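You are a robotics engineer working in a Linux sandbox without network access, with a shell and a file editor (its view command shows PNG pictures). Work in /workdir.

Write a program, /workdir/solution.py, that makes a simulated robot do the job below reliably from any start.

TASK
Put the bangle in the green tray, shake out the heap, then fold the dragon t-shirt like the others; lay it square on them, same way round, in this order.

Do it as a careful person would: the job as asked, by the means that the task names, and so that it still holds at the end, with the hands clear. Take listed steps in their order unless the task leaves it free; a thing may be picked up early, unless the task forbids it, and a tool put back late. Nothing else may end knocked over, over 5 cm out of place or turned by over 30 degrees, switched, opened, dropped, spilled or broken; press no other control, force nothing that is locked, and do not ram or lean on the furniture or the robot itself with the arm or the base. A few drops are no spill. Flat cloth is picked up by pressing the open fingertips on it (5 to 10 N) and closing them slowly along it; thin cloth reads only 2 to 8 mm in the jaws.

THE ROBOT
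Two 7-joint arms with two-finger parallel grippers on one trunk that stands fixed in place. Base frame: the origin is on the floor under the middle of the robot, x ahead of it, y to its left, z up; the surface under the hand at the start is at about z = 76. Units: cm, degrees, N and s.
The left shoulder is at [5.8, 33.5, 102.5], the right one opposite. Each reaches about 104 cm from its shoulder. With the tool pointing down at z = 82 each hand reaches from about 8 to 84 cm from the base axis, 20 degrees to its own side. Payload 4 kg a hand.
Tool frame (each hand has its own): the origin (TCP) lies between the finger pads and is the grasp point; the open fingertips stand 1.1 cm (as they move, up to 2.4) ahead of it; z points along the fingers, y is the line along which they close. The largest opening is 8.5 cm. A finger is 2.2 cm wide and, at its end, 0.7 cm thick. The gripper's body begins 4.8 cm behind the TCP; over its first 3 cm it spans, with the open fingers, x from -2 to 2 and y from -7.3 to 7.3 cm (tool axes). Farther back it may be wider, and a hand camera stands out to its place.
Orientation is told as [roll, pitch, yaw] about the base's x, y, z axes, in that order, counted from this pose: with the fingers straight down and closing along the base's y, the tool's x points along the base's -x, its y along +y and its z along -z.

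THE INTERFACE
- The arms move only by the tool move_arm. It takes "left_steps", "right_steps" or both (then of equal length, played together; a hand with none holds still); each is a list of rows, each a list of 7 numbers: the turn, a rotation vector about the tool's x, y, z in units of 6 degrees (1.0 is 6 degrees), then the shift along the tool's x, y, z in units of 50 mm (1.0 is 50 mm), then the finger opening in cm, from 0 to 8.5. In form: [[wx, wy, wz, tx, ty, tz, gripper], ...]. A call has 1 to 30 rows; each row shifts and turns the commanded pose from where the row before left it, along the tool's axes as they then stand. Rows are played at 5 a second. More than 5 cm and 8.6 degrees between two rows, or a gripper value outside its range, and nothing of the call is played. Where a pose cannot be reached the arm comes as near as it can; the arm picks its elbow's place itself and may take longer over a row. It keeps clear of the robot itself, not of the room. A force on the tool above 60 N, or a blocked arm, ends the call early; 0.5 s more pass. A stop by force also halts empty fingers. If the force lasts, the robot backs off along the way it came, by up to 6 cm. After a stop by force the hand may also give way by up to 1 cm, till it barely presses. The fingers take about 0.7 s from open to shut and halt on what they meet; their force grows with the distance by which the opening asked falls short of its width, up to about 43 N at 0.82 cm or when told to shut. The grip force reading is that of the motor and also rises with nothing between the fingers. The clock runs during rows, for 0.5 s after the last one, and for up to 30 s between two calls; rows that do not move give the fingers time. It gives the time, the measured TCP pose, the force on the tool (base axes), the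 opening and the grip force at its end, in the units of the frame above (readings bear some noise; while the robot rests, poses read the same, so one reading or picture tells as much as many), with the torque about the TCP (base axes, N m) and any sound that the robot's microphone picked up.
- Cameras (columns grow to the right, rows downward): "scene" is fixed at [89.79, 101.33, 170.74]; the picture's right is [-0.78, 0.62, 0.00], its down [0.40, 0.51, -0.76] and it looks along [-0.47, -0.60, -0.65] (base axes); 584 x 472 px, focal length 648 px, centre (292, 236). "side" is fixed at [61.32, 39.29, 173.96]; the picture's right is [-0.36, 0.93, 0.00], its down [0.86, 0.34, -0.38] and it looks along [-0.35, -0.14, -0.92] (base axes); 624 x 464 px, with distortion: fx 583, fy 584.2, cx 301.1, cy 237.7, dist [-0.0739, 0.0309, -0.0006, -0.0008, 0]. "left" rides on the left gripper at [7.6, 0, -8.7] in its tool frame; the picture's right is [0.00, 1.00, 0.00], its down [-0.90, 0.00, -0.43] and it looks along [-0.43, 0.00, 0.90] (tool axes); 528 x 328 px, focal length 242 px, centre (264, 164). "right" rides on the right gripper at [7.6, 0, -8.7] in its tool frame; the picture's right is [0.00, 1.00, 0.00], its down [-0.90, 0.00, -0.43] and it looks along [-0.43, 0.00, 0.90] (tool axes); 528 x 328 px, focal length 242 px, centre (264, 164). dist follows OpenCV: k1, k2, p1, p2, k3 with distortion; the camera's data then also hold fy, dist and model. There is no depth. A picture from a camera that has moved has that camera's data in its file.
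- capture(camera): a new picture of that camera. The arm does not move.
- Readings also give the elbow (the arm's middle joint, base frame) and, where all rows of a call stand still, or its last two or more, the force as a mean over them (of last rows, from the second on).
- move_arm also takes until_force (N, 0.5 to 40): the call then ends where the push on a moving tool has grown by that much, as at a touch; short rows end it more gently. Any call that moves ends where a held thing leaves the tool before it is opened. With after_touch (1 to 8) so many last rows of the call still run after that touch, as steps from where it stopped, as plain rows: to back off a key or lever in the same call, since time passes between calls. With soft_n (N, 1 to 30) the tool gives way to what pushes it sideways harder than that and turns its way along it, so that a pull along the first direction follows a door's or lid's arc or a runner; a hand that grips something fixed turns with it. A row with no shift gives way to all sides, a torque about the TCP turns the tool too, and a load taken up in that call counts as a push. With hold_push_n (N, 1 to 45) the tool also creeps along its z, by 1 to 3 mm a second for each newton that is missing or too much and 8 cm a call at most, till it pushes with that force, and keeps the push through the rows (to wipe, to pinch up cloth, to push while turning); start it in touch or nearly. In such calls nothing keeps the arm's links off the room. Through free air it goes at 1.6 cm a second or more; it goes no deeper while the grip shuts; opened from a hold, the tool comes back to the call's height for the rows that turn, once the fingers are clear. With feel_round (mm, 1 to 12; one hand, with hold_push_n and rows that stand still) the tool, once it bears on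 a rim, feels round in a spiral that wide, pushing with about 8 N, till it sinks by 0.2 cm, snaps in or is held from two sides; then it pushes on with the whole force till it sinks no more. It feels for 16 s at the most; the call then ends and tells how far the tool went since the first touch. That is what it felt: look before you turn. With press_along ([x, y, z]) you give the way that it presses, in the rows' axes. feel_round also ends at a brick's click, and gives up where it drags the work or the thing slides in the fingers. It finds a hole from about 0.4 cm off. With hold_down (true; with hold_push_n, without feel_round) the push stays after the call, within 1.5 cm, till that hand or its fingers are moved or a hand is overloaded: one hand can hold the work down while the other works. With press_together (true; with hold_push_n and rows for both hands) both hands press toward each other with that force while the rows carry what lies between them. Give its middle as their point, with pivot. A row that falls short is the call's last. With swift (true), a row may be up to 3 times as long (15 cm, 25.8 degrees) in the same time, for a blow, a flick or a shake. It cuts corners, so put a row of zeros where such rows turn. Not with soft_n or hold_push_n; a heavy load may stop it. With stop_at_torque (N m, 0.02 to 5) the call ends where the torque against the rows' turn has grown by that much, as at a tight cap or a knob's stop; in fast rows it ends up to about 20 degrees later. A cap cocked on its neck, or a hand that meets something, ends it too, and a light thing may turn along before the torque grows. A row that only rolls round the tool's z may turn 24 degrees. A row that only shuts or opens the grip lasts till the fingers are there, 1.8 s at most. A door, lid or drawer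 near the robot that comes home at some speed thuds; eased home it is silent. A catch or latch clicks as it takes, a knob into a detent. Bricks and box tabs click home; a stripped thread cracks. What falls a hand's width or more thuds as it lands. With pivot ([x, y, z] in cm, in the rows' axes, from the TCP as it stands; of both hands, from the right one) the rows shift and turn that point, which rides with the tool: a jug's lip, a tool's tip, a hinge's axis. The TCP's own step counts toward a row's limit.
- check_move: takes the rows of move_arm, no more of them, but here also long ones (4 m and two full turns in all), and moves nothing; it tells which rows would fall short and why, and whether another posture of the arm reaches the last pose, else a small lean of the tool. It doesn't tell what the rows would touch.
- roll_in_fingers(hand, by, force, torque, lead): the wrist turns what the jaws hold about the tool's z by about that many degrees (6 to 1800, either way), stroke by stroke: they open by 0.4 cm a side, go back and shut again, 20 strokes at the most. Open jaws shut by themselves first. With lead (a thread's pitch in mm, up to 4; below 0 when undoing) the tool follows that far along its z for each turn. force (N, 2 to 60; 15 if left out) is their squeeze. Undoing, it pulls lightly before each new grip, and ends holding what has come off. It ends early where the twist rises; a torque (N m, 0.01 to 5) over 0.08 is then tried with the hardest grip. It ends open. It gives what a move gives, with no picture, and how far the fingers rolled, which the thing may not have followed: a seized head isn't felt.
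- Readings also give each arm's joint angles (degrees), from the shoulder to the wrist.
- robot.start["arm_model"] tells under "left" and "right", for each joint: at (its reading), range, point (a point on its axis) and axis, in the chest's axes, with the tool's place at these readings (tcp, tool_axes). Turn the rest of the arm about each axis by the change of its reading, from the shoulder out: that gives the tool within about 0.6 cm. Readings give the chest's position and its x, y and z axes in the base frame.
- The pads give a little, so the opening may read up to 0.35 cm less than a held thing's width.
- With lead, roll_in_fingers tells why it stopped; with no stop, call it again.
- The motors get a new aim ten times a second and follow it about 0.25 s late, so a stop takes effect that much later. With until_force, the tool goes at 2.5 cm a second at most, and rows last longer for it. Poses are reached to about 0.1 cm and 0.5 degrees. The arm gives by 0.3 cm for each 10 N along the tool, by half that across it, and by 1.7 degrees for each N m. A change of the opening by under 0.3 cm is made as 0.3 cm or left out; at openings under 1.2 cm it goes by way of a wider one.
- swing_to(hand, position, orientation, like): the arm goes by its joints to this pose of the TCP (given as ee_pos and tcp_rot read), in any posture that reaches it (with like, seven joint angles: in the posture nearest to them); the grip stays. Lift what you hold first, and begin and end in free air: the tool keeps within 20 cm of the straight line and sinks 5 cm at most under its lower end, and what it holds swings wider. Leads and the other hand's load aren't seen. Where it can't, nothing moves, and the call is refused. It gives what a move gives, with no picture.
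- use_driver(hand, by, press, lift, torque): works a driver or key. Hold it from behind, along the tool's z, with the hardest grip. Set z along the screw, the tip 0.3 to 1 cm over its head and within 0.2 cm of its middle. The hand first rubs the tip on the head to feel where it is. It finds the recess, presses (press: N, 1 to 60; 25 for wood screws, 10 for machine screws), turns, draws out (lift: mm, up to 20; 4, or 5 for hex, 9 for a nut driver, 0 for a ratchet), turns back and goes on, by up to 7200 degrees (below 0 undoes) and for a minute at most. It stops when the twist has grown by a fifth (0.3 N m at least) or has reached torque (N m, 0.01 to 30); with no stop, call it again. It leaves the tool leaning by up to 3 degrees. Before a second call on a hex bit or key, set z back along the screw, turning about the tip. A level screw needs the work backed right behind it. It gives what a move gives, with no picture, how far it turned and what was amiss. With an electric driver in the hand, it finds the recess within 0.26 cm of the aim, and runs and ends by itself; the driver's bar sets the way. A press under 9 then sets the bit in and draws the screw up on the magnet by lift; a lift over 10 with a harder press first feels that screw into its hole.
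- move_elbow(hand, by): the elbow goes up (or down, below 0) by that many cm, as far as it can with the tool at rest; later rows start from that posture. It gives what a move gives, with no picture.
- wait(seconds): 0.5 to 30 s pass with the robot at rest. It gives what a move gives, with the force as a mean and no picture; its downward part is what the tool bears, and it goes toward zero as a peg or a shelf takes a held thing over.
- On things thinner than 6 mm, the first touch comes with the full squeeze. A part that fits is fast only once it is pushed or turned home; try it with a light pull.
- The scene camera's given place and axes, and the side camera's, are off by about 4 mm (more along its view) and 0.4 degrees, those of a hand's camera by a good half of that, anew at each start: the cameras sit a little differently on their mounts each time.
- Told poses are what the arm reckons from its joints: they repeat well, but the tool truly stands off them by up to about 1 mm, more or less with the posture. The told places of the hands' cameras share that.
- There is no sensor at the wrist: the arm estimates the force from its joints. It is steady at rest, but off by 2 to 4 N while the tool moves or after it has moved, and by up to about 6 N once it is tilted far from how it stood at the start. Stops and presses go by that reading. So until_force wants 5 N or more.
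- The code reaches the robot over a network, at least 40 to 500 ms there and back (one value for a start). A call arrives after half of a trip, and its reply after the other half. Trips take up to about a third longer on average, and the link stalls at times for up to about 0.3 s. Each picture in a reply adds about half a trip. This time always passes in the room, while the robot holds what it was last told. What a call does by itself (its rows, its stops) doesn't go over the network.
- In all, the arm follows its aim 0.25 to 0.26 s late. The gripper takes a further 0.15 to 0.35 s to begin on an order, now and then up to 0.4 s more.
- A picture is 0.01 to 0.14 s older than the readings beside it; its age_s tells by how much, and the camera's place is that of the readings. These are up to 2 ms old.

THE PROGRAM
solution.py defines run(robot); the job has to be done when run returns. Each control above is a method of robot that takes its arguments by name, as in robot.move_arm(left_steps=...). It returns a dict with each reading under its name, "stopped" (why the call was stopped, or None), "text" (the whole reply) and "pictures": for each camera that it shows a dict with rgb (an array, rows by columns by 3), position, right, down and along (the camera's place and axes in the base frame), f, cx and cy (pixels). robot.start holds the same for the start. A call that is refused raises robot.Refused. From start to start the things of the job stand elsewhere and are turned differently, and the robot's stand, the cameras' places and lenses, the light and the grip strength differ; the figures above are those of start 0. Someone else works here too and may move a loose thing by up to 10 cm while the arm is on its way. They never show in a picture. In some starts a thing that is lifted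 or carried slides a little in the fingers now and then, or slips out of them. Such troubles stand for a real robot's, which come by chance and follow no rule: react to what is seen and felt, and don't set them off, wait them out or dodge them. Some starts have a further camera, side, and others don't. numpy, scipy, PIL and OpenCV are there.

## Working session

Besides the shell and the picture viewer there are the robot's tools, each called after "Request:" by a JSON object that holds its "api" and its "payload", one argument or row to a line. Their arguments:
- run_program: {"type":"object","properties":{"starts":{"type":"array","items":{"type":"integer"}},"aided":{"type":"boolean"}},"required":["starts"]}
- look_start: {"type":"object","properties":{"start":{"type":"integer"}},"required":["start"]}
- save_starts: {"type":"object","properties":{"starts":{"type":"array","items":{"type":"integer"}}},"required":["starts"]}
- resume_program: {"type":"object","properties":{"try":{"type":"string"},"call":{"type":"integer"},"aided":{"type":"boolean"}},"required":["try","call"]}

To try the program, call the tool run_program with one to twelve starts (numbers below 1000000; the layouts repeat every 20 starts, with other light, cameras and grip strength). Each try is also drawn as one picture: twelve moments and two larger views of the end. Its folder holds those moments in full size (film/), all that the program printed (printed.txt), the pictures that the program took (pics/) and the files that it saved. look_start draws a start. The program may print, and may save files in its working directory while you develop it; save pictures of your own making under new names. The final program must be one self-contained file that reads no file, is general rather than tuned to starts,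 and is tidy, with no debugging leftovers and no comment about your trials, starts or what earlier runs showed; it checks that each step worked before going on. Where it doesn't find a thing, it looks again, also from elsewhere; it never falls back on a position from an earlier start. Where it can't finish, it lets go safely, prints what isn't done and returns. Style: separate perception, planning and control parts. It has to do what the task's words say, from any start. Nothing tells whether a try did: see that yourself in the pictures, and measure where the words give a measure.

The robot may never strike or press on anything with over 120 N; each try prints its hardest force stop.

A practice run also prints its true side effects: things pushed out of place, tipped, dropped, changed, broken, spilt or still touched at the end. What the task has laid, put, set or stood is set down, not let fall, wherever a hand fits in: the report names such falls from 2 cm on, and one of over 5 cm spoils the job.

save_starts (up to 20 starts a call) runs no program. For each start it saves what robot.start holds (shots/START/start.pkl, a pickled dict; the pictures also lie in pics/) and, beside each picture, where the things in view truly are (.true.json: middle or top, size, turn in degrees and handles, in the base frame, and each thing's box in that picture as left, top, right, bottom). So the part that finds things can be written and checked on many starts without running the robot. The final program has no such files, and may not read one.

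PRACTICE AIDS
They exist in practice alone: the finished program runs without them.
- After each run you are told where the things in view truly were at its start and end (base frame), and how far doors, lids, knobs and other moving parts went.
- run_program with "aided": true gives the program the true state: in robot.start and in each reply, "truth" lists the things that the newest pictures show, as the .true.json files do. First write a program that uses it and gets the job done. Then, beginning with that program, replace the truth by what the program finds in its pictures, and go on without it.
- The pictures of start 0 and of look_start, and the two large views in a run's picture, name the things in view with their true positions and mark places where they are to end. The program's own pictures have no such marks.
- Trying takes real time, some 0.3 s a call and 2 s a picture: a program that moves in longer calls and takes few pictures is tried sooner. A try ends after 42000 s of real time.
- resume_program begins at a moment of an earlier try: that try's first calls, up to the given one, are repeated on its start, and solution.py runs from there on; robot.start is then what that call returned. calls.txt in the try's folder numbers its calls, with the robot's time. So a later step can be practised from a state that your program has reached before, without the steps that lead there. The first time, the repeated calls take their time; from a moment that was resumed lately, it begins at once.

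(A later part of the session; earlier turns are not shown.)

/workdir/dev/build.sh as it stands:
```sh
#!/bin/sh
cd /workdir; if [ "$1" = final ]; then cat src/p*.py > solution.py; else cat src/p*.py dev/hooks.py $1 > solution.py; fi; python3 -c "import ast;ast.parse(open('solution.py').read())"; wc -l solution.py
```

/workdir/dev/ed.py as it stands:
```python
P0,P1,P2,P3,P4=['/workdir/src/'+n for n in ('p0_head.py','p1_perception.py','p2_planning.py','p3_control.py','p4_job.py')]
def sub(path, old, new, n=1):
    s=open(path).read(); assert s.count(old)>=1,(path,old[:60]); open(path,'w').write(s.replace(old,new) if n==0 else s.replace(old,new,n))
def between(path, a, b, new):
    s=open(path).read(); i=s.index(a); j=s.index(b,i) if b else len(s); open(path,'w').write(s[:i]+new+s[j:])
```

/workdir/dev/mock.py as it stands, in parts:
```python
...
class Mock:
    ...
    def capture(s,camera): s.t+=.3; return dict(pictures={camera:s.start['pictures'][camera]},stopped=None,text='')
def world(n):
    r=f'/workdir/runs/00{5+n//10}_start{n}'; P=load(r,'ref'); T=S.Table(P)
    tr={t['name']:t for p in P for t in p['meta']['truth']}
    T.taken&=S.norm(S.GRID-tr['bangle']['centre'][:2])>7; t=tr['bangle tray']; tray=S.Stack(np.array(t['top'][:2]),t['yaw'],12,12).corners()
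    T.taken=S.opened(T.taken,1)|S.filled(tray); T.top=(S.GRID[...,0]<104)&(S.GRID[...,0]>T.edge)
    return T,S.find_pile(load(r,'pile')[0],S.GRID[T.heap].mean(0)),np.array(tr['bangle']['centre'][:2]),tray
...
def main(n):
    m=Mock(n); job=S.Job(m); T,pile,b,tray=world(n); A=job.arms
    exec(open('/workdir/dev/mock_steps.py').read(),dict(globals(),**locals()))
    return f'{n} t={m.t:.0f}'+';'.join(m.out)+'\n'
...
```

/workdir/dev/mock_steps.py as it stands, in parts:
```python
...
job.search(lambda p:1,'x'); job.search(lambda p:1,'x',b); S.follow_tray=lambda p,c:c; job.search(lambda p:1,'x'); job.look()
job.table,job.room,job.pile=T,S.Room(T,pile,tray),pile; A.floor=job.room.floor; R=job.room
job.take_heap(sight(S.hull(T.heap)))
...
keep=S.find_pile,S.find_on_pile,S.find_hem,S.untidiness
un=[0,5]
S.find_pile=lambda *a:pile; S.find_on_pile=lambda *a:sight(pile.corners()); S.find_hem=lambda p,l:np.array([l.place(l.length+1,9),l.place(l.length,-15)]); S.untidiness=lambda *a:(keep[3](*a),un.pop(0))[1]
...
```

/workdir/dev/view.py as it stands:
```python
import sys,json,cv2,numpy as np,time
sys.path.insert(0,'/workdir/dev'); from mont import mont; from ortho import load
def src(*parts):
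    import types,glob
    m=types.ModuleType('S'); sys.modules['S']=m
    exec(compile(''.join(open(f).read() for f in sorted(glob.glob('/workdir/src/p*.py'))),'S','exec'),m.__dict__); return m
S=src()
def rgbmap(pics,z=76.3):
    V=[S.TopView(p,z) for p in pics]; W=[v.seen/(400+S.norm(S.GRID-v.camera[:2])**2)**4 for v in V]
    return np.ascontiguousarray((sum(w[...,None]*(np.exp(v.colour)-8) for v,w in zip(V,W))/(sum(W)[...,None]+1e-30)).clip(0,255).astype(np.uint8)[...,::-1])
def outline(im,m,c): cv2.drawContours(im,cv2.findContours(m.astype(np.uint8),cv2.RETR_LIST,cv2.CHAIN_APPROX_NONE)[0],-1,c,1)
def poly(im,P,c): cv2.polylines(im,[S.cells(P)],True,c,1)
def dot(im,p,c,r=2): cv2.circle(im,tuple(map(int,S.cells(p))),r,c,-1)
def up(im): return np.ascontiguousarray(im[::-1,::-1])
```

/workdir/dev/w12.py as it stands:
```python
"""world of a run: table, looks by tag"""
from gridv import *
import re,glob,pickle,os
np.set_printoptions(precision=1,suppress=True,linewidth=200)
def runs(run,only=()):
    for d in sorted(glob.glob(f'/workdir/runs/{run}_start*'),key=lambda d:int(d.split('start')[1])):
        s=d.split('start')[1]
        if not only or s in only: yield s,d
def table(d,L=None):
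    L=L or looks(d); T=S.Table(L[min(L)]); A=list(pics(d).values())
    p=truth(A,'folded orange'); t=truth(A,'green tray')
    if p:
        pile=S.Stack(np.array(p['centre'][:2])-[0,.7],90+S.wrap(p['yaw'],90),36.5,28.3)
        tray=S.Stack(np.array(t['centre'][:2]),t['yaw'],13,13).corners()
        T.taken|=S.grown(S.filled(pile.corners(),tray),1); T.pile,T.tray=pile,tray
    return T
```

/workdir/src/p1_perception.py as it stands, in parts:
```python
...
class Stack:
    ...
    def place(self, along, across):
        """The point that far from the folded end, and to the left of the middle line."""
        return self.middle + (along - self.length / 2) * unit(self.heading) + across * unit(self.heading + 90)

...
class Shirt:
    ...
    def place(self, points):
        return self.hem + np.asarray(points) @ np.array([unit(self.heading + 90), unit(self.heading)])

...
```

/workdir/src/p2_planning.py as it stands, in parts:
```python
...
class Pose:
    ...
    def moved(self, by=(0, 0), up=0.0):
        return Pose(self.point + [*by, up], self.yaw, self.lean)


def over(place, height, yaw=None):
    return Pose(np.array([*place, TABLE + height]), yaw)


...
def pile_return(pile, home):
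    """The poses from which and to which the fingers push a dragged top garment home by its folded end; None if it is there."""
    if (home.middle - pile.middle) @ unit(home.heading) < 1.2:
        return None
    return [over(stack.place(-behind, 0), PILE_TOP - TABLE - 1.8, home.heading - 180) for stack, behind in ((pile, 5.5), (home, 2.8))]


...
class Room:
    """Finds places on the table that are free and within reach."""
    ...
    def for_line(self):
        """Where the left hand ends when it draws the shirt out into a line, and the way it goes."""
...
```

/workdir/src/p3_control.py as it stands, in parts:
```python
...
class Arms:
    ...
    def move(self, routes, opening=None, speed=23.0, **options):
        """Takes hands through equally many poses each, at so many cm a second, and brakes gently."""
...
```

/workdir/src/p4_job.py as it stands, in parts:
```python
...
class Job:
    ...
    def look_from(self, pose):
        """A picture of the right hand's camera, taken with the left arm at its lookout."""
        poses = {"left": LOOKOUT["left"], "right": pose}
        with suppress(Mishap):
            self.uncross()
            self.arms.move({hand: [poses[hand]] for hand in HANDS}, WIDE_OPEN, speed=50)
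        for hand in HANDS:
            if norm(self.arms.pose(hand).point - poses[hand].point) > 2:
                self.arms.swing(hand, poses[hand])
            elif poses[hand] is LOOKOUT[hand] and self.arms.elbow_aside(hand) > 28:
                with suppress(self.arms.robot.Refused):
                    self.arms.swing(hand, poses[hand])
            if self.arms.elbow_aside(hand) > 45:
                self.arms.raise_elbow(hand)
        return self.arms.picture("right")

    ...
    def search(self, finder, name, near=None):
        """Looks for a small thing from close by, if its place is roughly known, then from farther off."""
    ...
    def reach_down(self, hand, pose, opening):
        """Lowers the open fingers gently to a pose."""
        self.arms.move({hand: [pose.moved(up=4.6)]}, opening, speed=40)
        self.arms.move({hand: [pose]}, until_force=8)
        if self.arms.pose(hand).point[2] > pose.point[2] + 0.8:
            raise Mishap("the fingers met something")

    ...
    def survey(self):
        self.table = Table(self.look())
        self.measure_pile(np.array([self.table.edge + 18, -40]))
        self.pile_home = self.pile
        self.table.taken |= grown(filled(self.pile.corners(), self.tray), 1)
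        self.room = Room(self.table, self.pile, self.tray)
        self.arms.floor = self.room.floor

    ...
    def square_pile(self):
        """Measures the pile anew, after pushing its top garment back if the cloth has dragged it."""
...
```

```bash
cd /workdir/dev && sed -i "s/'->',round(S.untidiness(g,pile),2))/'->',round(S.untidiness(g,pile),2),'dragged %.1f'%S.norm(S.follow_pile(p,pile).middle-pile.middle),round(S.untidiness(g,S.follow_pile(p,pile)),2))/" t_onpile.py && python3 t_onpile.py 015 4; python3 t_onpile.py 016 4
cat > t_line.py <<'E'
from mock import *
for n in range(20):
    T,pile,b,tray=world(n); R=S.Room(T,pile,tray); l=R.for_line(); R.edge=0; o=R.for_line()
    print(n,'edge %.0f'%T.edge,'pile',pile.middle.round(),'old',o.hem.round(),o.heading,o.place((0,-78)).round(),'new',l.hem.round(),l.heading,l.place((0,-78)).round())
E
python3 t_line.py
```

```text
41 194 pile 36.1 x 28.2 length 3.3 width 5.7 sides 1.0 collar -3.5 print -1.2 ridges 0.2 place 4.4 -> 2.83 dragged 0.0 2.83
46 188 pile 35.7 x 27.8 length 1.4 width 5.6 sides 0.9 collar 1.2 print -1.1 ridges 1.3 place 3.6 -> 2.81 dragged 1.2 2.81
49 148 pile 36.2 x 28.2 length 1.0 width 3.9 sides 1.3 collar 1.5 print 1.5 ridges 0.6 place 2.6 -> 1.93 dragged 0.0 1.93
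53 197 pile 36.6 x 28.5 length 2.7 width 4.7 sides 1.1 collar 1.0 print -1.7 ridges 0.7 place 2.8 -> 2.37 dragged 0.0 2.37
55 150 pile 36.3 x 28.3 length 1.8 width 1.9 sides 0.5 collar 0.8 print -1.3 ridges 1.3 place 1.7 -> 1.19 dragged 0.0 1.19
57 213 pile 36.3 x 28.3 length 1.4 width 4.8 sides 0.6 collar -0.2 print -2.5 ridges 1.2 place 3.6 -> 2.38 dragged 0.0 2.38
58 142 pile 36.2 x 28.2 length 0.0 width 3.7 sides 0.9 collar 2.2 print 0.3 ridges 0.9 place 2.6 -> 1.84 dragged 0.0 1.84
59 178 pile 36.1 x 28.2 length 0.8 width 2.1 sides 0.8 collar 0.0 print -1.6 ridges 0.9 place 1.9 -> 1.06 dragged 0.0 1.06
60 157 pile 35.9 x 28.3 length 0.6 width -0.4 sides 0.7 collar 0.0 print -1.6 ridges 1.4 place 1.3 -> 0.61 dragged 1.3 0.61
63 133 pile 36.3 x 28.5 length 0.4 width 0.1 sides 0.6 collar -1.5 print -1.1 ridges 1.1 place 0.9 -> 0.6 dragged 0.0 0.6
64 132 pile 36.4 x 28.5 length -0.1 width 0.3 sides 0.5 collar 0.5 print -0.3 ridges 0.7 place 1.2 -> 0.54 dragged 0.1 0.49
68 181 pile 35.8 x 28.1 length -2.0 width 0.7 sides 0.5 collar 3.2 print -1.0 ridges 1.9 place 1.5 -> 1.35 dragged 4.2 2.6
71 179 pile 36.2 x 27.9 length -1.4 width -0.0 sides 0.5 collar 0.8 print -1.1 ridges 1.3 place 0.9 -> 0.9 dragged 3.6 1.94
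72 153 pile 35.9 x 28.4 length -0.8 width 0.9 sides 1.0 collar 0.8 print -0.8 ridges 1.5 place 0.4 -> 0.67 dragged 0.0 0.67
74 151 pile 36.2 x 28.2 length 0.7 width 1.8 sides 0.6 collar -1.8 print -1.1 ridges 1.3 place 1.3 -> 0.89 dragged 0.0 0.89
0 edge 22 pile [ 40. -36.] old [63. 70.] 90 [63. -8.] new [63. 70.] 90 [63. -8.]
1 edge 22 pile [ 40. -47.] old [73. 49.] 60 [ 34. -19.] new [73. 55.] 70 [ 46. -18.]
2 edge 32 pile [ 51. -44.] old [92. 46.] 50 [ 42. -14.] new [87. 59.] 70 [ 60. -14.]
3 edge 28 pile [ 45. -46.] old [81. 48.] 55 [ 36. -16.] new [76. 59.] 80 [ 62. -18.]
4 edge 32 pile [ 49. -39.] old [73. 66.] 85 [ 66. -12.] new [73. 66.] 85 [ 66. -12.]
5 edge 28 pile [ 45. -37.] old [66. 67.] 90 [ 66. -11.] new [66. 67.] 90 [ 66. -11.]
6 edge 22 pile [ 39. -43.] old [67. 63.] 80 [ 53. -14.] new [67. 63.] 80 [ 53. -14.]
7 edge 36 pile [ 55. -36.] old [92. 63.] 65 [59. -8.] new [92. 63.] 65 [59. -8.]
8 edge 37 pile [ 55. -30.] old [86. 67.] 60 [47. -1.] new [86. 72.] 70 [59. -1.]
9 edge 28 pile [ 45. -41.] old [67. 65.] 90 [ 67. -13.] new [67. 65.] 90 [ 67. -13.]
10 edge 22 pile [ 39. -42.] old [65. 65.] 80 [ 51. -12.] new [65. 65.] 80 [ 51. -12.]
11 edge 22 pile [ 40. -40.] old [71. 57.] 60 [ 32. -11.] new [66. 65.] 85 [ 59. -13.]
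12 edge 37 pile [ 55. -30.] old [91. 63.] 55 [46. -1.] new [86. 71.] 70 [59. -2.]
13 edge 37 pile [ 55. -36.] old [87. 60.] 60 [48. -8.] new [86. 66.] 70 [59. -7.]
14 edge 37 pile [ 55. -41.] old [86. 56.] 60 [ 47. -12.] new [86. 62.] 70 [ 59. -11.]
15 edge 28 pile [ 44. -37.] old [73. 65.] 85 [ 66. -13.] new [73. 65.] 85 [ 66. -13.]
16 edge 22 pile [ 40. -46.] old [68. 61.] 80 [ 54. -16.] new [68. 61.] 80 [ 54. -16.]
17 edge 36 pile [ 54. -45.] old [85. 51.] 60 [ 46. -17.] new [82. 59.] 75 [ 62. -16.]
18 edge 37 pile [ 55. -50.] old [82. 49.] 65 [ 49. -22.] new [81. 54.] 75 [ 61. -21.]
19 edge 22 pile [ 40. -32.] old [59. 75.] 90 [59. -3.] new [59. 75.] 90 [59. -3.]
```

```bash
cd /workdir && cat > dev/pile_test.py <<'E'

def _fs(self):
    self.survey()
    p = self.pile
    def where(tag):
        r = self.arms.robot.capture('scene')
        print(tag, [(t['name'][:13], np.round(t['centre'], 1).tolist(), round(t['yaw'], 1)) for t in r['truth'] if 'folded' in t['name']])
    where('start')
    self.reach_down('right', over(p.place(p.length + 3.0, 0), 2.2, p.heading - 180), 6)
    self.arms.move({'right': [over(p.place(p.length - 3.5, 0), 2.2, p.heading - 180)]}, until_force=12)
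    self.arms.move({'right': [over(p.place(p.length, 0), 10)]})
    where('dragged')
    self.square_pile()
    where('squared'); print((self.pile.middle - p.middle).round(1))
Job.fold_shirt = _fs
def _pb(self): self.tray = self.search(find_tray, 'tray')
Job.put_bangle_away = _pb
Job.check_tray = lambda s: None
E
sh dev/build.sh && timeout 500 python3 dev/mock.py | cut -c1-330; sh dev/build.sh dev/pile_test.py
```

```text
1626 solution.py
0 File "S", line 1509, in stack_up File "S", line 1288, in square_pile File "S", line 736, in pile_return AttributeError: 'NoneType' object has no attribute 'middle'
1 File "S", line 1509, in stack_up File "S", line 1288, in square_pile File "S", line 736, in pile_return AttributeError: 'NoneType' object has no attribute 'middle'
2 File "S", line 1509, in stack_up File "S", line 1288, in square_pile File "S", line 736, in pile_return AttributeError: 'NoneType' object has no attribute 'middle'
3 File "S", line 1509, in stack_up File "S", line 1288, in square_pile File "S", line 736, in pile_return AttributeError: 'NoneType' object has no attribute 'middle'
4 File "S", line 1509, in stack_up File "S", line 1288, in square_pile File "S", line 736, in pile_return AttributeError: 'NoneType' object has no attribute 'middle'
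5 File "S", line 1509, in stack_up File "S", line 1288, in square_pile File "S", line 736, in pile_return AttributeError: 'NoneType' object has no attribute 'middle'
6 File "S", line 1509, in stack_up File "S", line 1288, in square_pile File "S", line 736, in pile_return AttributeError: 'NoneType' object has no attribute 'middle'
7 File "S", line 1509, in stack_up File "S", line 1288, in square_pile File "S", line 736, in pile_return AttributeError: 'NoneType' object has no attribute 'middle'
8 File "S", line 1509, in stack_up File "S", line 1288, in square_pile File "S", line 736, in pile_return AttributeError: 'NoneType' object has no attribute 'middle'
9 File "S", line 1509, in stack_up File "S", line 1288, in square_pile File "S", line 736, in pile_return AttributeError: 'NoneType' object has no attribute 'middle'
10 File "S", line 1509, in stack_up File "S", line 1288, in square_pile File "S", line 736, in pile_return AttributeError: 'NoneType' object has no attribute 'middle'
11 File "S", line 1509, in stack_up File "S", line 1288, in square_pile File "S", line 736, in pile_return AttributeError: 'NoneType' object has no attribute 'middle'
12 File "S", line 1509, in stack_up File "S", line 1288, in square_pile File "S", line 736, in pile_return AttributeError: 'NoneType' object has no attribute 'middle'
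13 File "S", line 1509, in stack_up File "S", line 1288, in square_pile File "S", line 736, in pile_return AttributeError: 'NoneType' object has no attribute 'middle'
14 File "S", line 1509, in stack_up File "S", line 1288, in square_pile File "S", line 736, in pile_return AttributeError: 'NoneType' object has no attribute 'middle'
15 File "S", line 1509, in stack_up File "S", line 1288, in square_pile File "S", line 736, in pile_return AttributeError: 'NoneType' object has no attribute 'middle'
16 File "S", line 1509, in stack_up File "S", line 1288, in square_pile File "S", line 736, in pile_return AttributeError: 'NoneType' object has no attribute 'middle'
17 File "S", line 1509, in stack_up File "S", line 1288, in square_pile File "S", line 736, in pile_return AttributeError: 'NoneType' object has no attribute 'middle'
18 File "S", line 1509, in stack_up File "S", line 1288, in square_pile File "S", line 736, in pile_return AttributeError: 'NoneType' object has no attribute 'middle'
19 File "S", line 1509, in stack_up File "S", line 1288, in square_pile File "S", line 736, in pile_return AttributeError: 'NoneType' object has no attribute 'middle'

1644 solution.py
```

Request:
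{"api": "run_program", "payload": {
  "starts": [1,8,18,19],
  "aided": true
}}

```text
start 1: the program ran to its end; ended at 39 s after 19 calls; force stops 0; side effects: none; picture: runs/017_start1/film.png
truly, at the start (base frame, cm): bangle middle [39.7, 31.4, 77.1], turned -147.0 degrees; bangle tray top [42.3, 47.5, 76.5], turned -78.0 degrees; dragon t-shirt middle [44.7, -1.3, 80.3], its own corners (two of the hem, then the upper outer ends) [[51.8, -10.5, 76.2], [49.4, -4.5, 76.1], [54.8, 7.0, 77.1], [52.4, -1.7, 76.1]], the middle of its top edge [42.1, 5.9, 78.3], 13% lying open; green tray middle [42.3, 47.5, 77.2], turned -78.0 degrees
truly, at the end (base frame, cm): bangle middle [39.7, 31.4, 77.1], turned -147.0 degrees; bangle tray top [42.3, 47.5, 76.5], turned -78.0 degrees; dragon t-shirt middle [44.7, -1.3, 80.3], its own corners (two of the hem, then the upper outer ends) [[51.8, -10.5, 76.2], [49.4, -4.5, 76.1], [54.8, 7.0, 77.1], [52.4, -1.7, 76.1]], the middle of its top edge [42.1, 5.9, 78.3], 13% lying open; folded orange t-shirt middle [39.5, -46.9, 78.9], turned 2.0 degrees; folded green t-shirt middle [39.6, -46.1, 76.9], turned 1.0 degrees
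start [('folded orange', [39.5, -46.9, 78.9], 2.0)]
dragged [('folded orange', [39.5, -46.9, 78.9], 2.0), ('folded green ', [39.6, -46.1, 76.9], 1.0)]
squared [('folded orange', [39.5, -46.9, 78.9], 2.0), ('folded green ', [39.6, -46.1, 76.9], 1.0)]
[ 0.1 -0.1]

start 8: the program ran to its end; ended at 41 s after 19 calls; force stops 0; side effects: none; picture: runs/017_start8/film.png
truly, at the start (base frame, cm): bangle middle [58.9, 44.7, 77.1], turned -161.0 degrees; bangle tray top [55.6, 68.0, 76.5], turned -99.0 degrees; dragon t-shirt middle [58.7, 15.4, 80.3], its own corners (two of the hem, then the upper outer ends) [[49.0, 9.0, 76.2], [55.2, 10.9, 76.1], [66.2, 4.6, 77.1], [57.7, 7.8, 76.1]], the middle of its top edge [66.1, 17.5, 78.3], 13% lying open; green tray middle [55.6, 68.0, 77.2], turned -99.0 degrees
truly, at the end (base frame, cm): bangle middle [58.9, 44.7, 77.1], turned -161.0 degrees; bangle tray top [55.6, 68.0, 76.5], turned -99.0 degrees; dragon t-shirt middle [58.7, 15.4, 80.3], its own corners (two of the hem, then the upper outer ends) [[49.0, 9.0, 76.2], [55.2, 10.9, 76.1], [66.2, 4.6, 77.1], [57.7, 7.8, 76.1]], the middle of its top edge [66.1, 17.5, 78.3], 13% lying open; folded orange t-shirt middle [54.7, -29.0, 78.9], turned 3.0 degrees; folded green t-shirt middle [54.7, -28.3, 76.9], turned 2.0 degrees
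start [('folded orange', [54.7, -29.0, 78.9], 3.0), ('folded green ', [54.7, -28.3, 76.9], 2.0)]
dragged [('folded orange', [54.7, -29.0, 78.9], 3.0), ('folded green ', [54.7, -28.3, 76.9], 2.0)]
squared [('folded orange', [54.7, -29.0, 78.9], 3.0), ('folded green ', [54.7, -28.3, 76.9], 2.0)]
[0.1 0.3]

start 18: the program ran to its end; ended at 43 s after 18 calls; force stops 0; side effects: none; picture: runs/017_start18/film.png
truly, at the start (base frame, cm): bangle middle [58.4, 25.7, 77.1], turned 75.0 degrees; bangle tray top [50.1, 43.4, 76.5], turned -77.0 degrees; dragon t-shirt middle [59.0, -5.9, 80.3], its own corners (two of the hem, then the upper outer ends) [[59.7, -17.5, 76.2], [61.1, -11.2, 76.1], [72.0, -4.7, 77.1], [65.2, -10.6, 76.1]], the middle of its top edge [60.9, 1.5, 78.3], 13% lying open; green tray middle [50.1, 43.4, 77.2], turned -77.0 degrees
truly, at the end (base frame, cm): bangle middle [58.4, 25.7, 77.1], turned 75.0 degrees; bangle tray top [50.1, 43.4, 76.5], turned -77.0 degrees; dragon t-shirt middle [59.0, -5.9, 80.3], its own corners (two of the hem, then the upper outer ends) [[59.7, -17.5, 76.2], [61.1, -11.2, 76.1], [72.0, -4.7, 77.1], [65.2, -10.6, 76.1]], the middle of its top edge [60.9, 1.5, 78.3], 13% lying open; folded orange t-shirt middle [54.8, -50.3, 78.9], turned 1.0 degrees; folded green t-shirt middle [55.0, -49.5, 76.9], turned 0.0 degrees
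start []
dragged [('folded orange', [54.8, -50.3, 78.9], 1.0), ('folded green ', [55.0, -49.5, 76.9], 0.0)]
squared [('folded orange', [54.8, -50.3, 78.9], 1.0), ('folded green ', [55.0, -49.5, 76.9], 0.0)]
[ 0.1 -0.4]

start 19: the program ran to its end; ended at 52 s after 24 calls; force stops 0; side effects: none; picture: runs/017_start19/film.png
truly, at the start (base frame, cm): bangle middle [34.6, 47.9, 77.1], turned -143.0 degrees; bangle tray top [33.0, 63.5, 76.5], turned -110.0 degrees; dragon t-shirt middle [45.0, 15.4, 80.1], its own corners (two of the hem, then the upper outer ends) [[59.1, 13.3, 76.2], [45.2, 13.6, 76.1], [52.2, 24.4, 76.3], [53.1, 8.8, 76.1]], the middle of its top edge [31.1, 14.0, 76.9], 13% lying open; green tray middle [33.0, 63.5, 77.2], turned -110.0 degrees; folded orange t-shirt middle [39.3, -31.3, 78.9], turned 0.0 degrees; folded green t-shirt middle [39.7, -30.4, 76.9], turned -1.0 degrees
truly, at the end (base frame, cm): bangle middle [34.6, 47.9, 77.1], turned -143.0 degrees; bangle tray top [33.0, 63.5, 76.5], turned -110.0 degrees; dragon t-shirt middle [45.0, 15.4, 80.1], its own corners (two of the hem, then the upper outer ends) [[59.1, 13.3, 76.2], [45.2, 13.6, 76.1], [52.2, 24.4, 76.3], [53.1, 8.8, 76.1]], the middle of its top edge [31.1, 14.0, 76.9], 13% lying open; folded orange t-shirt middle [39.3, -31.4, 78.9], turned 0.0 degrees; folded green t-shirt middle [39.7, -30.4, 76.9], turned -1.0 degrees
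start [('folded orange', [39.3, -31.3, 78.9], 0.0), ('folded green ', [39.7, -30.4, 76.9], -1.0)]
dragged [('folded orange', [39.3, -31.4, 78.9], 0.0), ('folded green ', [39.7, -30.4, 76.9], -1.0)]
squared [('folded orange', [39.3, -31.4, 78.9], 0.0), ('folded green ', [39.7, -30.4, 76.9], -1.0)]
[-0.3  0.7]
```

```bash
cd /workdir && for s in 1 8 18 19; do grep -A3 "reach_down" runs/017_start$s/log.txt | sed 's/l\[.* r\[/r[/' | cut -c1-230 | head -5; grep find_pile runs/017_start$s/log.txt | head -1; done
```

```text
12 [97] t=29.1 +2.5 _fs.reach_down 8 r[38.7,-26.5,85.2] F[0,-2,-1] g6.04 q[29,22,23,124,-14,37,-84] 
13 [105] t=31.5 +2.4 _fs.reach_down 3 r[38.7,-26.5,80.6] F[0,-1,-1] g6.04 q[24,28,18,127,-19,28,-78] 
14 [116] t=35.0 +3.5 _fs 4 r[38.9,-33.0,82.4] F[-1,0,-1] g6.04 q[15,25,20,127,-17,30,-70] 
15 [121] t=36.4 +1.4 _fs 4 r[38.8,-29.5,88.4] F[-1,-2,-2] g6.04 q[26,17,24,122,-10,43,-82] 
16 cap scene _fs.where
  > find_pile Stack(middle=array([ 39.5, -47.7]), heading=92.29147481918335, length=36.36625001083415, width=28.271835252172263)
11 [100] t=26.4 +2.6 _fs.reach_down 9 r[53.4,-8.8,85.1] F[-2,1,1] g5.99 q[37,42,17,84,-13,56,-104] 
12 [110] t=28.9 +2.5 _fs.reach_down 3 r[53.4,-8.6,80.6] F[0,0,0] g5.99 q[36,45,15,87,-14,49,-102] 
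13 [123] t=32.4 +3.5 _fs 4 r[53.7,-15.2,82.4] F[2,1,-1] g5.99 q[30,41,16,91,-14,49,-96] 
14 [129] t=33.8 +1.4 _fs 4 r[53.6,-11.7,88.5] F[2,-1,0] g6.05 q[34,38,17,85,-12,59,-101] 
15 cap scene _fs.where
  > find_pile Stack(middle=array([ 54.7, -29.7]), heading=93.552818775177, length=36.074989665005475, width=28.4689222822058)
11 [111] t=30.7 +3.5 _fs.reach_down 8 r[54.6,-29.0,85.2] F[-2,1,0] g6.05 q[18,37,20,95,-16,51,-80] 
12 [120] t=33.4 +2.7 _fs.reach_down 3 r[54.5,-29.0,80.6] F[0,1,3] g6.01 q[17,41,19,98,-18,44,-78] 
13 [133] t=37.1 +3.7 _fs 4 r[54.7,-35.6,82.4] F[-1,1,0] g6.05 q[9,40,20,96,-17,48,-72] 
14 [139] t=38.7 +1.6 _fs 4 r[54.5,-31.9,88.4] F[0,0,0] g6.05 q[15,34,22,93,-14,56,-78] 
15 cap scene _fs.where
  > find_pile Stack(middle=array([ 54.9, -50.1]), heading=91.1040917634964, length=36.251824600359946, width=28.141166946933286)
16 [127] t=34.9 +2.7 _fs.reach_down 8 r[39.5,-11.1,85.2] F[0,0,1] g6.04 q[34,28,2,111,-1,41,-122] 
17 [136] t=37.4 +2.5 _fs.reach_down 3 r[39.6,-11.2,80.6] F[0,0,2] g6.04 q[34,33,2,114,-2,34,-122] 
18 [149] t=40.9 +3.5 _fs 4 r[39.6,-17.7,82.4] F[0,1,1] g6.04 q[26,28,2,119,-2,33,-113] 
19 [156] t=42.3 +1.4 _fs 4 r[39.6,-14.2,88.5] F[-1,0,-1] g6.04 q[31,22,3,112,-2,45,-118] 
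20 cap scene _fs.where
  > find_pile Stack(middle=array([ 39.4, -32.4]), heading=89.4503818154335, length=36.34562068930904, width=28.548262751119758)
```

```bash
cd /workdir/dev && cat > e18.py <<'E'
from ed import *
sub(P4,'''            with suppress(Mishap):
                self.reach_down("right", poses[0], 6)
                self.arms.move({"right": [poses[1]]}, until_force=12)
            self.arms.move({"right": [poses[0].moved(up=7)]})
''','''            self.arms.floor = None
            with suppress(Mishap):
                self.reach_down("right", poses[0], 6)
                self.arms.move({"right": [poses[1]]}, until_force=12)
                self.arms.move({"right": [poses[0].moved(up=5)]})
            self.arms.floor = self.room.floor
''')
sub(P2,'((pile, 5.5), (home, 2.8))','((pile, 3.5), (home, 0.7))')
sub('/workdir/dev/pile_test.py',"    where('start')\n","    where('start'); self.arms.floor = None\n")
sub('/workdir/dev/mock_steps.py',"A.floor=job.room.floor;","A.floor=job.room.floor; job.pile_home=S.replace(pile,middle=pile.middle+[0,3]);")
E
python3 e18.py && cd .. && sh dev/build.sh && timeout 500 python3 dev/mock.py | cut -c1-330; sh dev/build.sh dev/pile_test.py
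```

```text
1628 solution.py
0 ng>", line 29, in <module> File "S", line 1523, in stack_up File "S", line 1523, in <genexpr> File "<string>", line 27, in <lambda> IndexError: pop from empty list
1 ng>", line 29, in <module> File "S", line 1523, in stack_up File "S", line 1523, in <genexpr> File "<string>", line 27, in <lambda> IndexError: pop from empty list
2 ng>", line 29, in <module> File "S", line 1523, in stack_up File "S", line 1523, in <genexpr> File "<string>", line 27, in <lambda> IndexError: pop from empty list
3 ng>", line 29, in <module> File "S", line 1523, in stack_up File "S", line 1523, in <genexpr> File "<string>", line 27, in <lambda> IndexError: pop from empty list
4 ng>", line 29, in <module> File "S", line 1523, in stack_up File "S", line 1523, in <genexpr> File "<string>", line 27, in <lambda> IndexError: pop from empty list
5 ng>", line 29, in <module> File "S", line 1523, in stack_up File "S", line 1523, in <genexpr> File "<string>", line 27, in <lambda> IndexError: pop from empty list
6 ng>", line 29, in <module> File "S", line 1523, in stack_up File "S", line 1523, in <genexpr> File "<string>", line 27, in <lambda> IndexError: pop from empty list
7 ng>", line 29, in <module> File "S", line 1523, in stack_up File "S", line 1523, in <genexpr> File "<string>", line 27, in <lambda> IndexError: pop from empty list
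8 ng>", line 29, in <module> File "S", line 1523, in stack_up File "S", line 1523, in <genexpr> File "<string>", line 27, in <lambda> IndexError: pop from empty list
9 ng>", line 29, in <module> File "S", line 1523, in stack_up File "S", line 1523, in <genexpr> File "<string>", line 27, in <lambda> IndexError: pop from empty list
10 ng>", line 29, in <module> File "S", line 1523, in stack_up File "S", line 1523, in <genexpr> File "<string>", line 27, in <lambda> IndexError: pop from empty list
11 ng>", line 29, in <module> File "S", line 1523, in stack_up File "S", line 1523, in <genexpr> File "<string>", line 27, in <lambda> IndexError: pop from empty list
12 ng>", line 29, in <module> File "S", line 1523, in stack_up File "S", line 1523, in <genexpr> File "<string>", line 27, in <lambda> IndexError: pop from empty list
13 ng>", line 29, in <module> File "S", line 1523, in stack_up File "S", line 1523, in <genexpr> File "<string>", line 27, in <lambda> IndexError: pop from empty list
14 ng>", line 29, in <module> File "S", line 1523, in stack_up File "S", line 1523, in <genexpr> File "<string>", line 27, in <lambda> IndexError: pop from empty list
15 ng>", line 29, in <module> File "S", line 1523, in stack_up File "S", line 1523, in <genexpr> File "<string>", line 27, in <lambda> IndexError: pop from empty list
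16 ng>", line 29, in <module> File "S", line 1523, in stack_up File "S", line 1523, in <genexpr> File "<string>", line 27, in <lambda> IndexError: pop from empty list
17 ng>", line 29, in <module> File "S", line 1523, in stack_up File "S", line 1523, in <genexpr> File "<string>", line 27, in <lambda> IndexError: pop from empty list
18 ng>", line 29, in <module> File "S", line 1523, in stack_up File "S", line 1523, in <genexpr> File "<string>", line 27, in <lambda> IndexError: pop from empty list
19 ng>", line 29, in <module> File "S", line 1523, in stack_up File "S", line 1523, in <genexpr> File "<string>", line 27, in <lambda> IndexError: pop from empty list

1646 solution.py
```

Request:
{"api": "run_program", "payload": {
  "starts": [1,8,18],
  "aided": true
}}

```text
start 1: the program ran to its end; ended at 52 s after 25 calls; force stops 0; side effects: none; picture: runs/018_start1/film.png
truly, at the start (base frame, cm): bangle middle [39.7, 31.4, 77.1], turned -147.0 degrees; bangle tray top [42.3, 47.5, 76.5], turned -78.0 degrees; dragon t-shirt middle [44.7, -1.3, 80.3], its own corners (two of the hem, then the upper outer ends) [[51.8, -10.5, 76.2], [49.4, -4.5, 76.1], [54.8, 7.0, 77.1], [52.4, -1.7, 76.1]], the middle of its top edge [42.1, 5.9, 78.3], 13% lying open; green tray middle [42.3, 47.5, 77.2], turned -78.0 degrees
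truly, at the end (base frame, cm): bangle middle [39.7, 31.4, 77.1], turned -147.0 degrees; bangle tray top [42.3, 47.5, 76.5], turned -78.0 degrees; dragon t-shirt middle [44.7, -1.3, 80.3], its own corners (two of the hem, then the upper outer ends) [[51.8, -10.5, 76.2], [49.4, -4.5, 76.1], [54.8, 7.0, 77.1], [52.4, -1.7, 76.1]], the middle of its top edge [42.1, 5.9, 78.3], 13% lying open; folded orange t-shirt middle [39.3, -47.1, 78.9], turned 2.0 degrees; folded green t-shirt middle [39.6, -46.0, 76.9], turned 1.0 degrees
start [('folded orange', [39.5, -46.9, 78.9], 2.0)]
dragged [('folded green ', [39.6, -46.8, 76.9], 1.0), ('folded orange', [39.5, -52.5, 78.9], 1.0)]
squared [('folded orange', [39.3, -47.1, 78.9], 2.0), ('folded green ', [39.6, -46.0, 76.9], 1.0)]
[-0.1 -0.3]

start 8: the program ran to its end; ended at 56 s after 26 calls; force stops 0; side effects: none; picture: runs/018_start8/film.png
truly, at the start (base frame, cm): bangle middle [58.9, 44.7, 77.1], turned -161.0 degrees; bangle tray top [55.6, 68.0, 76.5], turned -99.0 degrees; dragon t-shirt middle [58.7, 15.4, 80.3], its own corners (two of the hem, then the upper outer ends) [[49.0, 9.0, 76.2], [55.2, 10.9, 76.1], [66.2, 4.6, 77.1], [57.7, 7.8, 76.1]], the middle of its top edge [66.1, 17.5, 78.3], 13% lying open; green tray middle [55.6, 68.0, 77.2], turned -99.0 degrees
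truly, at the end (base frame, cm): bangle middle [58.9, 44.7, 77.1], turned -161.0 degrees; bangle tray top [55.6, 68.0, 76.5], turned -99.0 degrees; dragon t-shirt middle [58.7, 15.4, 80.3], its own corners (two of the hem, then the upper outer ends) [[49.0, 9.0, 76.2], [55.2, 10.9, 76.1], [66.2, 4.6, 77.1], [57.7, 7.8, 76.1]], the middle of its top edge [66.1, 17.5, 78.3], 13% lying open; folded orange t-shirt middle [54.5, -29.1, 78.9], turned 4.0 degrees; folded green t-shirt middle [54.7, -28.3, 76.9], turned 2.0 degrees
start [('folded orange', [54.7, -29.0, 78.9], 3.0), ('folded green ', [54.7, -28.3, 76.9], 2.0)]
dragged [('folded green ', [54.8, -29.1, 76.9], 2.0), ('folded orange', [55.3, -34.6, 78.9], 3.0)]
squared [('folded orange', [54.5, -29.1, 78.9], 4.0), ('folded green ', [54.7, -28.3, 76.9], 2.0)]
[-0.2  0.2]

start 18: the program ran to its end; ended at 57 s after 24 calls; force stops 0; side effects: none; picture: runs/018_start18/film.png
truly, at the start (base frame, cm): bangle middle [58.4, 25.7, 77.1], turned 75.0 degrees; bangle tray top [50.1, 43.4, 76.5], turned -77.0 degrees; dragon t-shirt middle [59.0, -5.9, 80.3], its own corners (two of the hem, then the upper outer ends) [[59.7, -17.5, 76.2], [61.1, -11.2, 76.1], [72.0, -4.7, 77.1], [65.2, -10.6, 76.1]], the middle of its top edge [60.9, 1.5, 78.3], 13% lying open; green tray middle [50.1, 43.4, 77.2], turned -77.0 degrees
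truly, at the end (base frame, cm): bangle middle [58.4, 25.7, 77.1], turned 75.0 degrees; bangle tray top [50.1, 43.4, 76.5], turned -77.0 degrees; dragon t-shirt middle [59.0, -5.9, 80.3], its own corners (two of the hem, then the upper outer ends) [[59.7, -17.5, 76.2], [61.1, -11.2, 76.1], [72.0, -4.7, 77.1], [65.2, -10.6, 76.1]], the middle of its top edge [60.9, 1.5, 78.3], 13% lying open; folded orange t-shirt middle [54.7, -49.5, 78.9], turned 1.0 degrees; folded green t-shirt middle [54.9, -48.6, 76.9], turned 0.0 degrees
start []
dragged [('folded green ', [55.0, -49.9, 76.9], 0.0), ('folded orange', [54.7, -55.2, 78.9], 0.0)]
squared [('folded orange', [54.7, -49.5, 78.9], 1.0), ('folded green ', [54.9, -48.6, 76.9], 0.0)]
[-0.   0.5]
```

```bash
cd /workdir && sed -i 's/^un=\[0,5\]/un=[0,5,5]/' dev/mock_steps.py && sed -i 's/^CAP = .*/CAP = 240 * 60/' dev/hooks.py && sh dev/build.sh && timeout 500 python3 dev/mock.py | cut -c1-330
```

```text
1628 solution.py
0 t=275  head -103 sleeve 15
1 t=276  head -105 sleeve 15; LEAN stack_up.undo
2 t=276  head -103 sleeve 11
3 t=276  head -111 sleeve 13
4 t=266  head -107 sleeve None
5 t=275  head -103 sleeve 15
6 t=276  head -103 sleeve 15; LEAN stack_up.undo
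7 t=268  head -89 sleeve None
8 t=273  head -93 sleeve None
9 t=275  head -103 sleeve 15
10 t=276  head -101 sleeve 15; LEAN stack_up.undo
11 t=275  head -113 sleeve 15; LEAN stack_up.undo
12 t=274  head -87 sleeve None
13 t=268  head -87 sleeve None
14 t=269  head -91 sleeve None
15 t=275  head -113 sleeve 11
16 t=276  head -103 sleeve 15; LEAN stack_up.undo
17 t=268  head -85 sleeve None
18 t=269  head -85 sleeve None
19 t=282  head -101 sleeve 15
```

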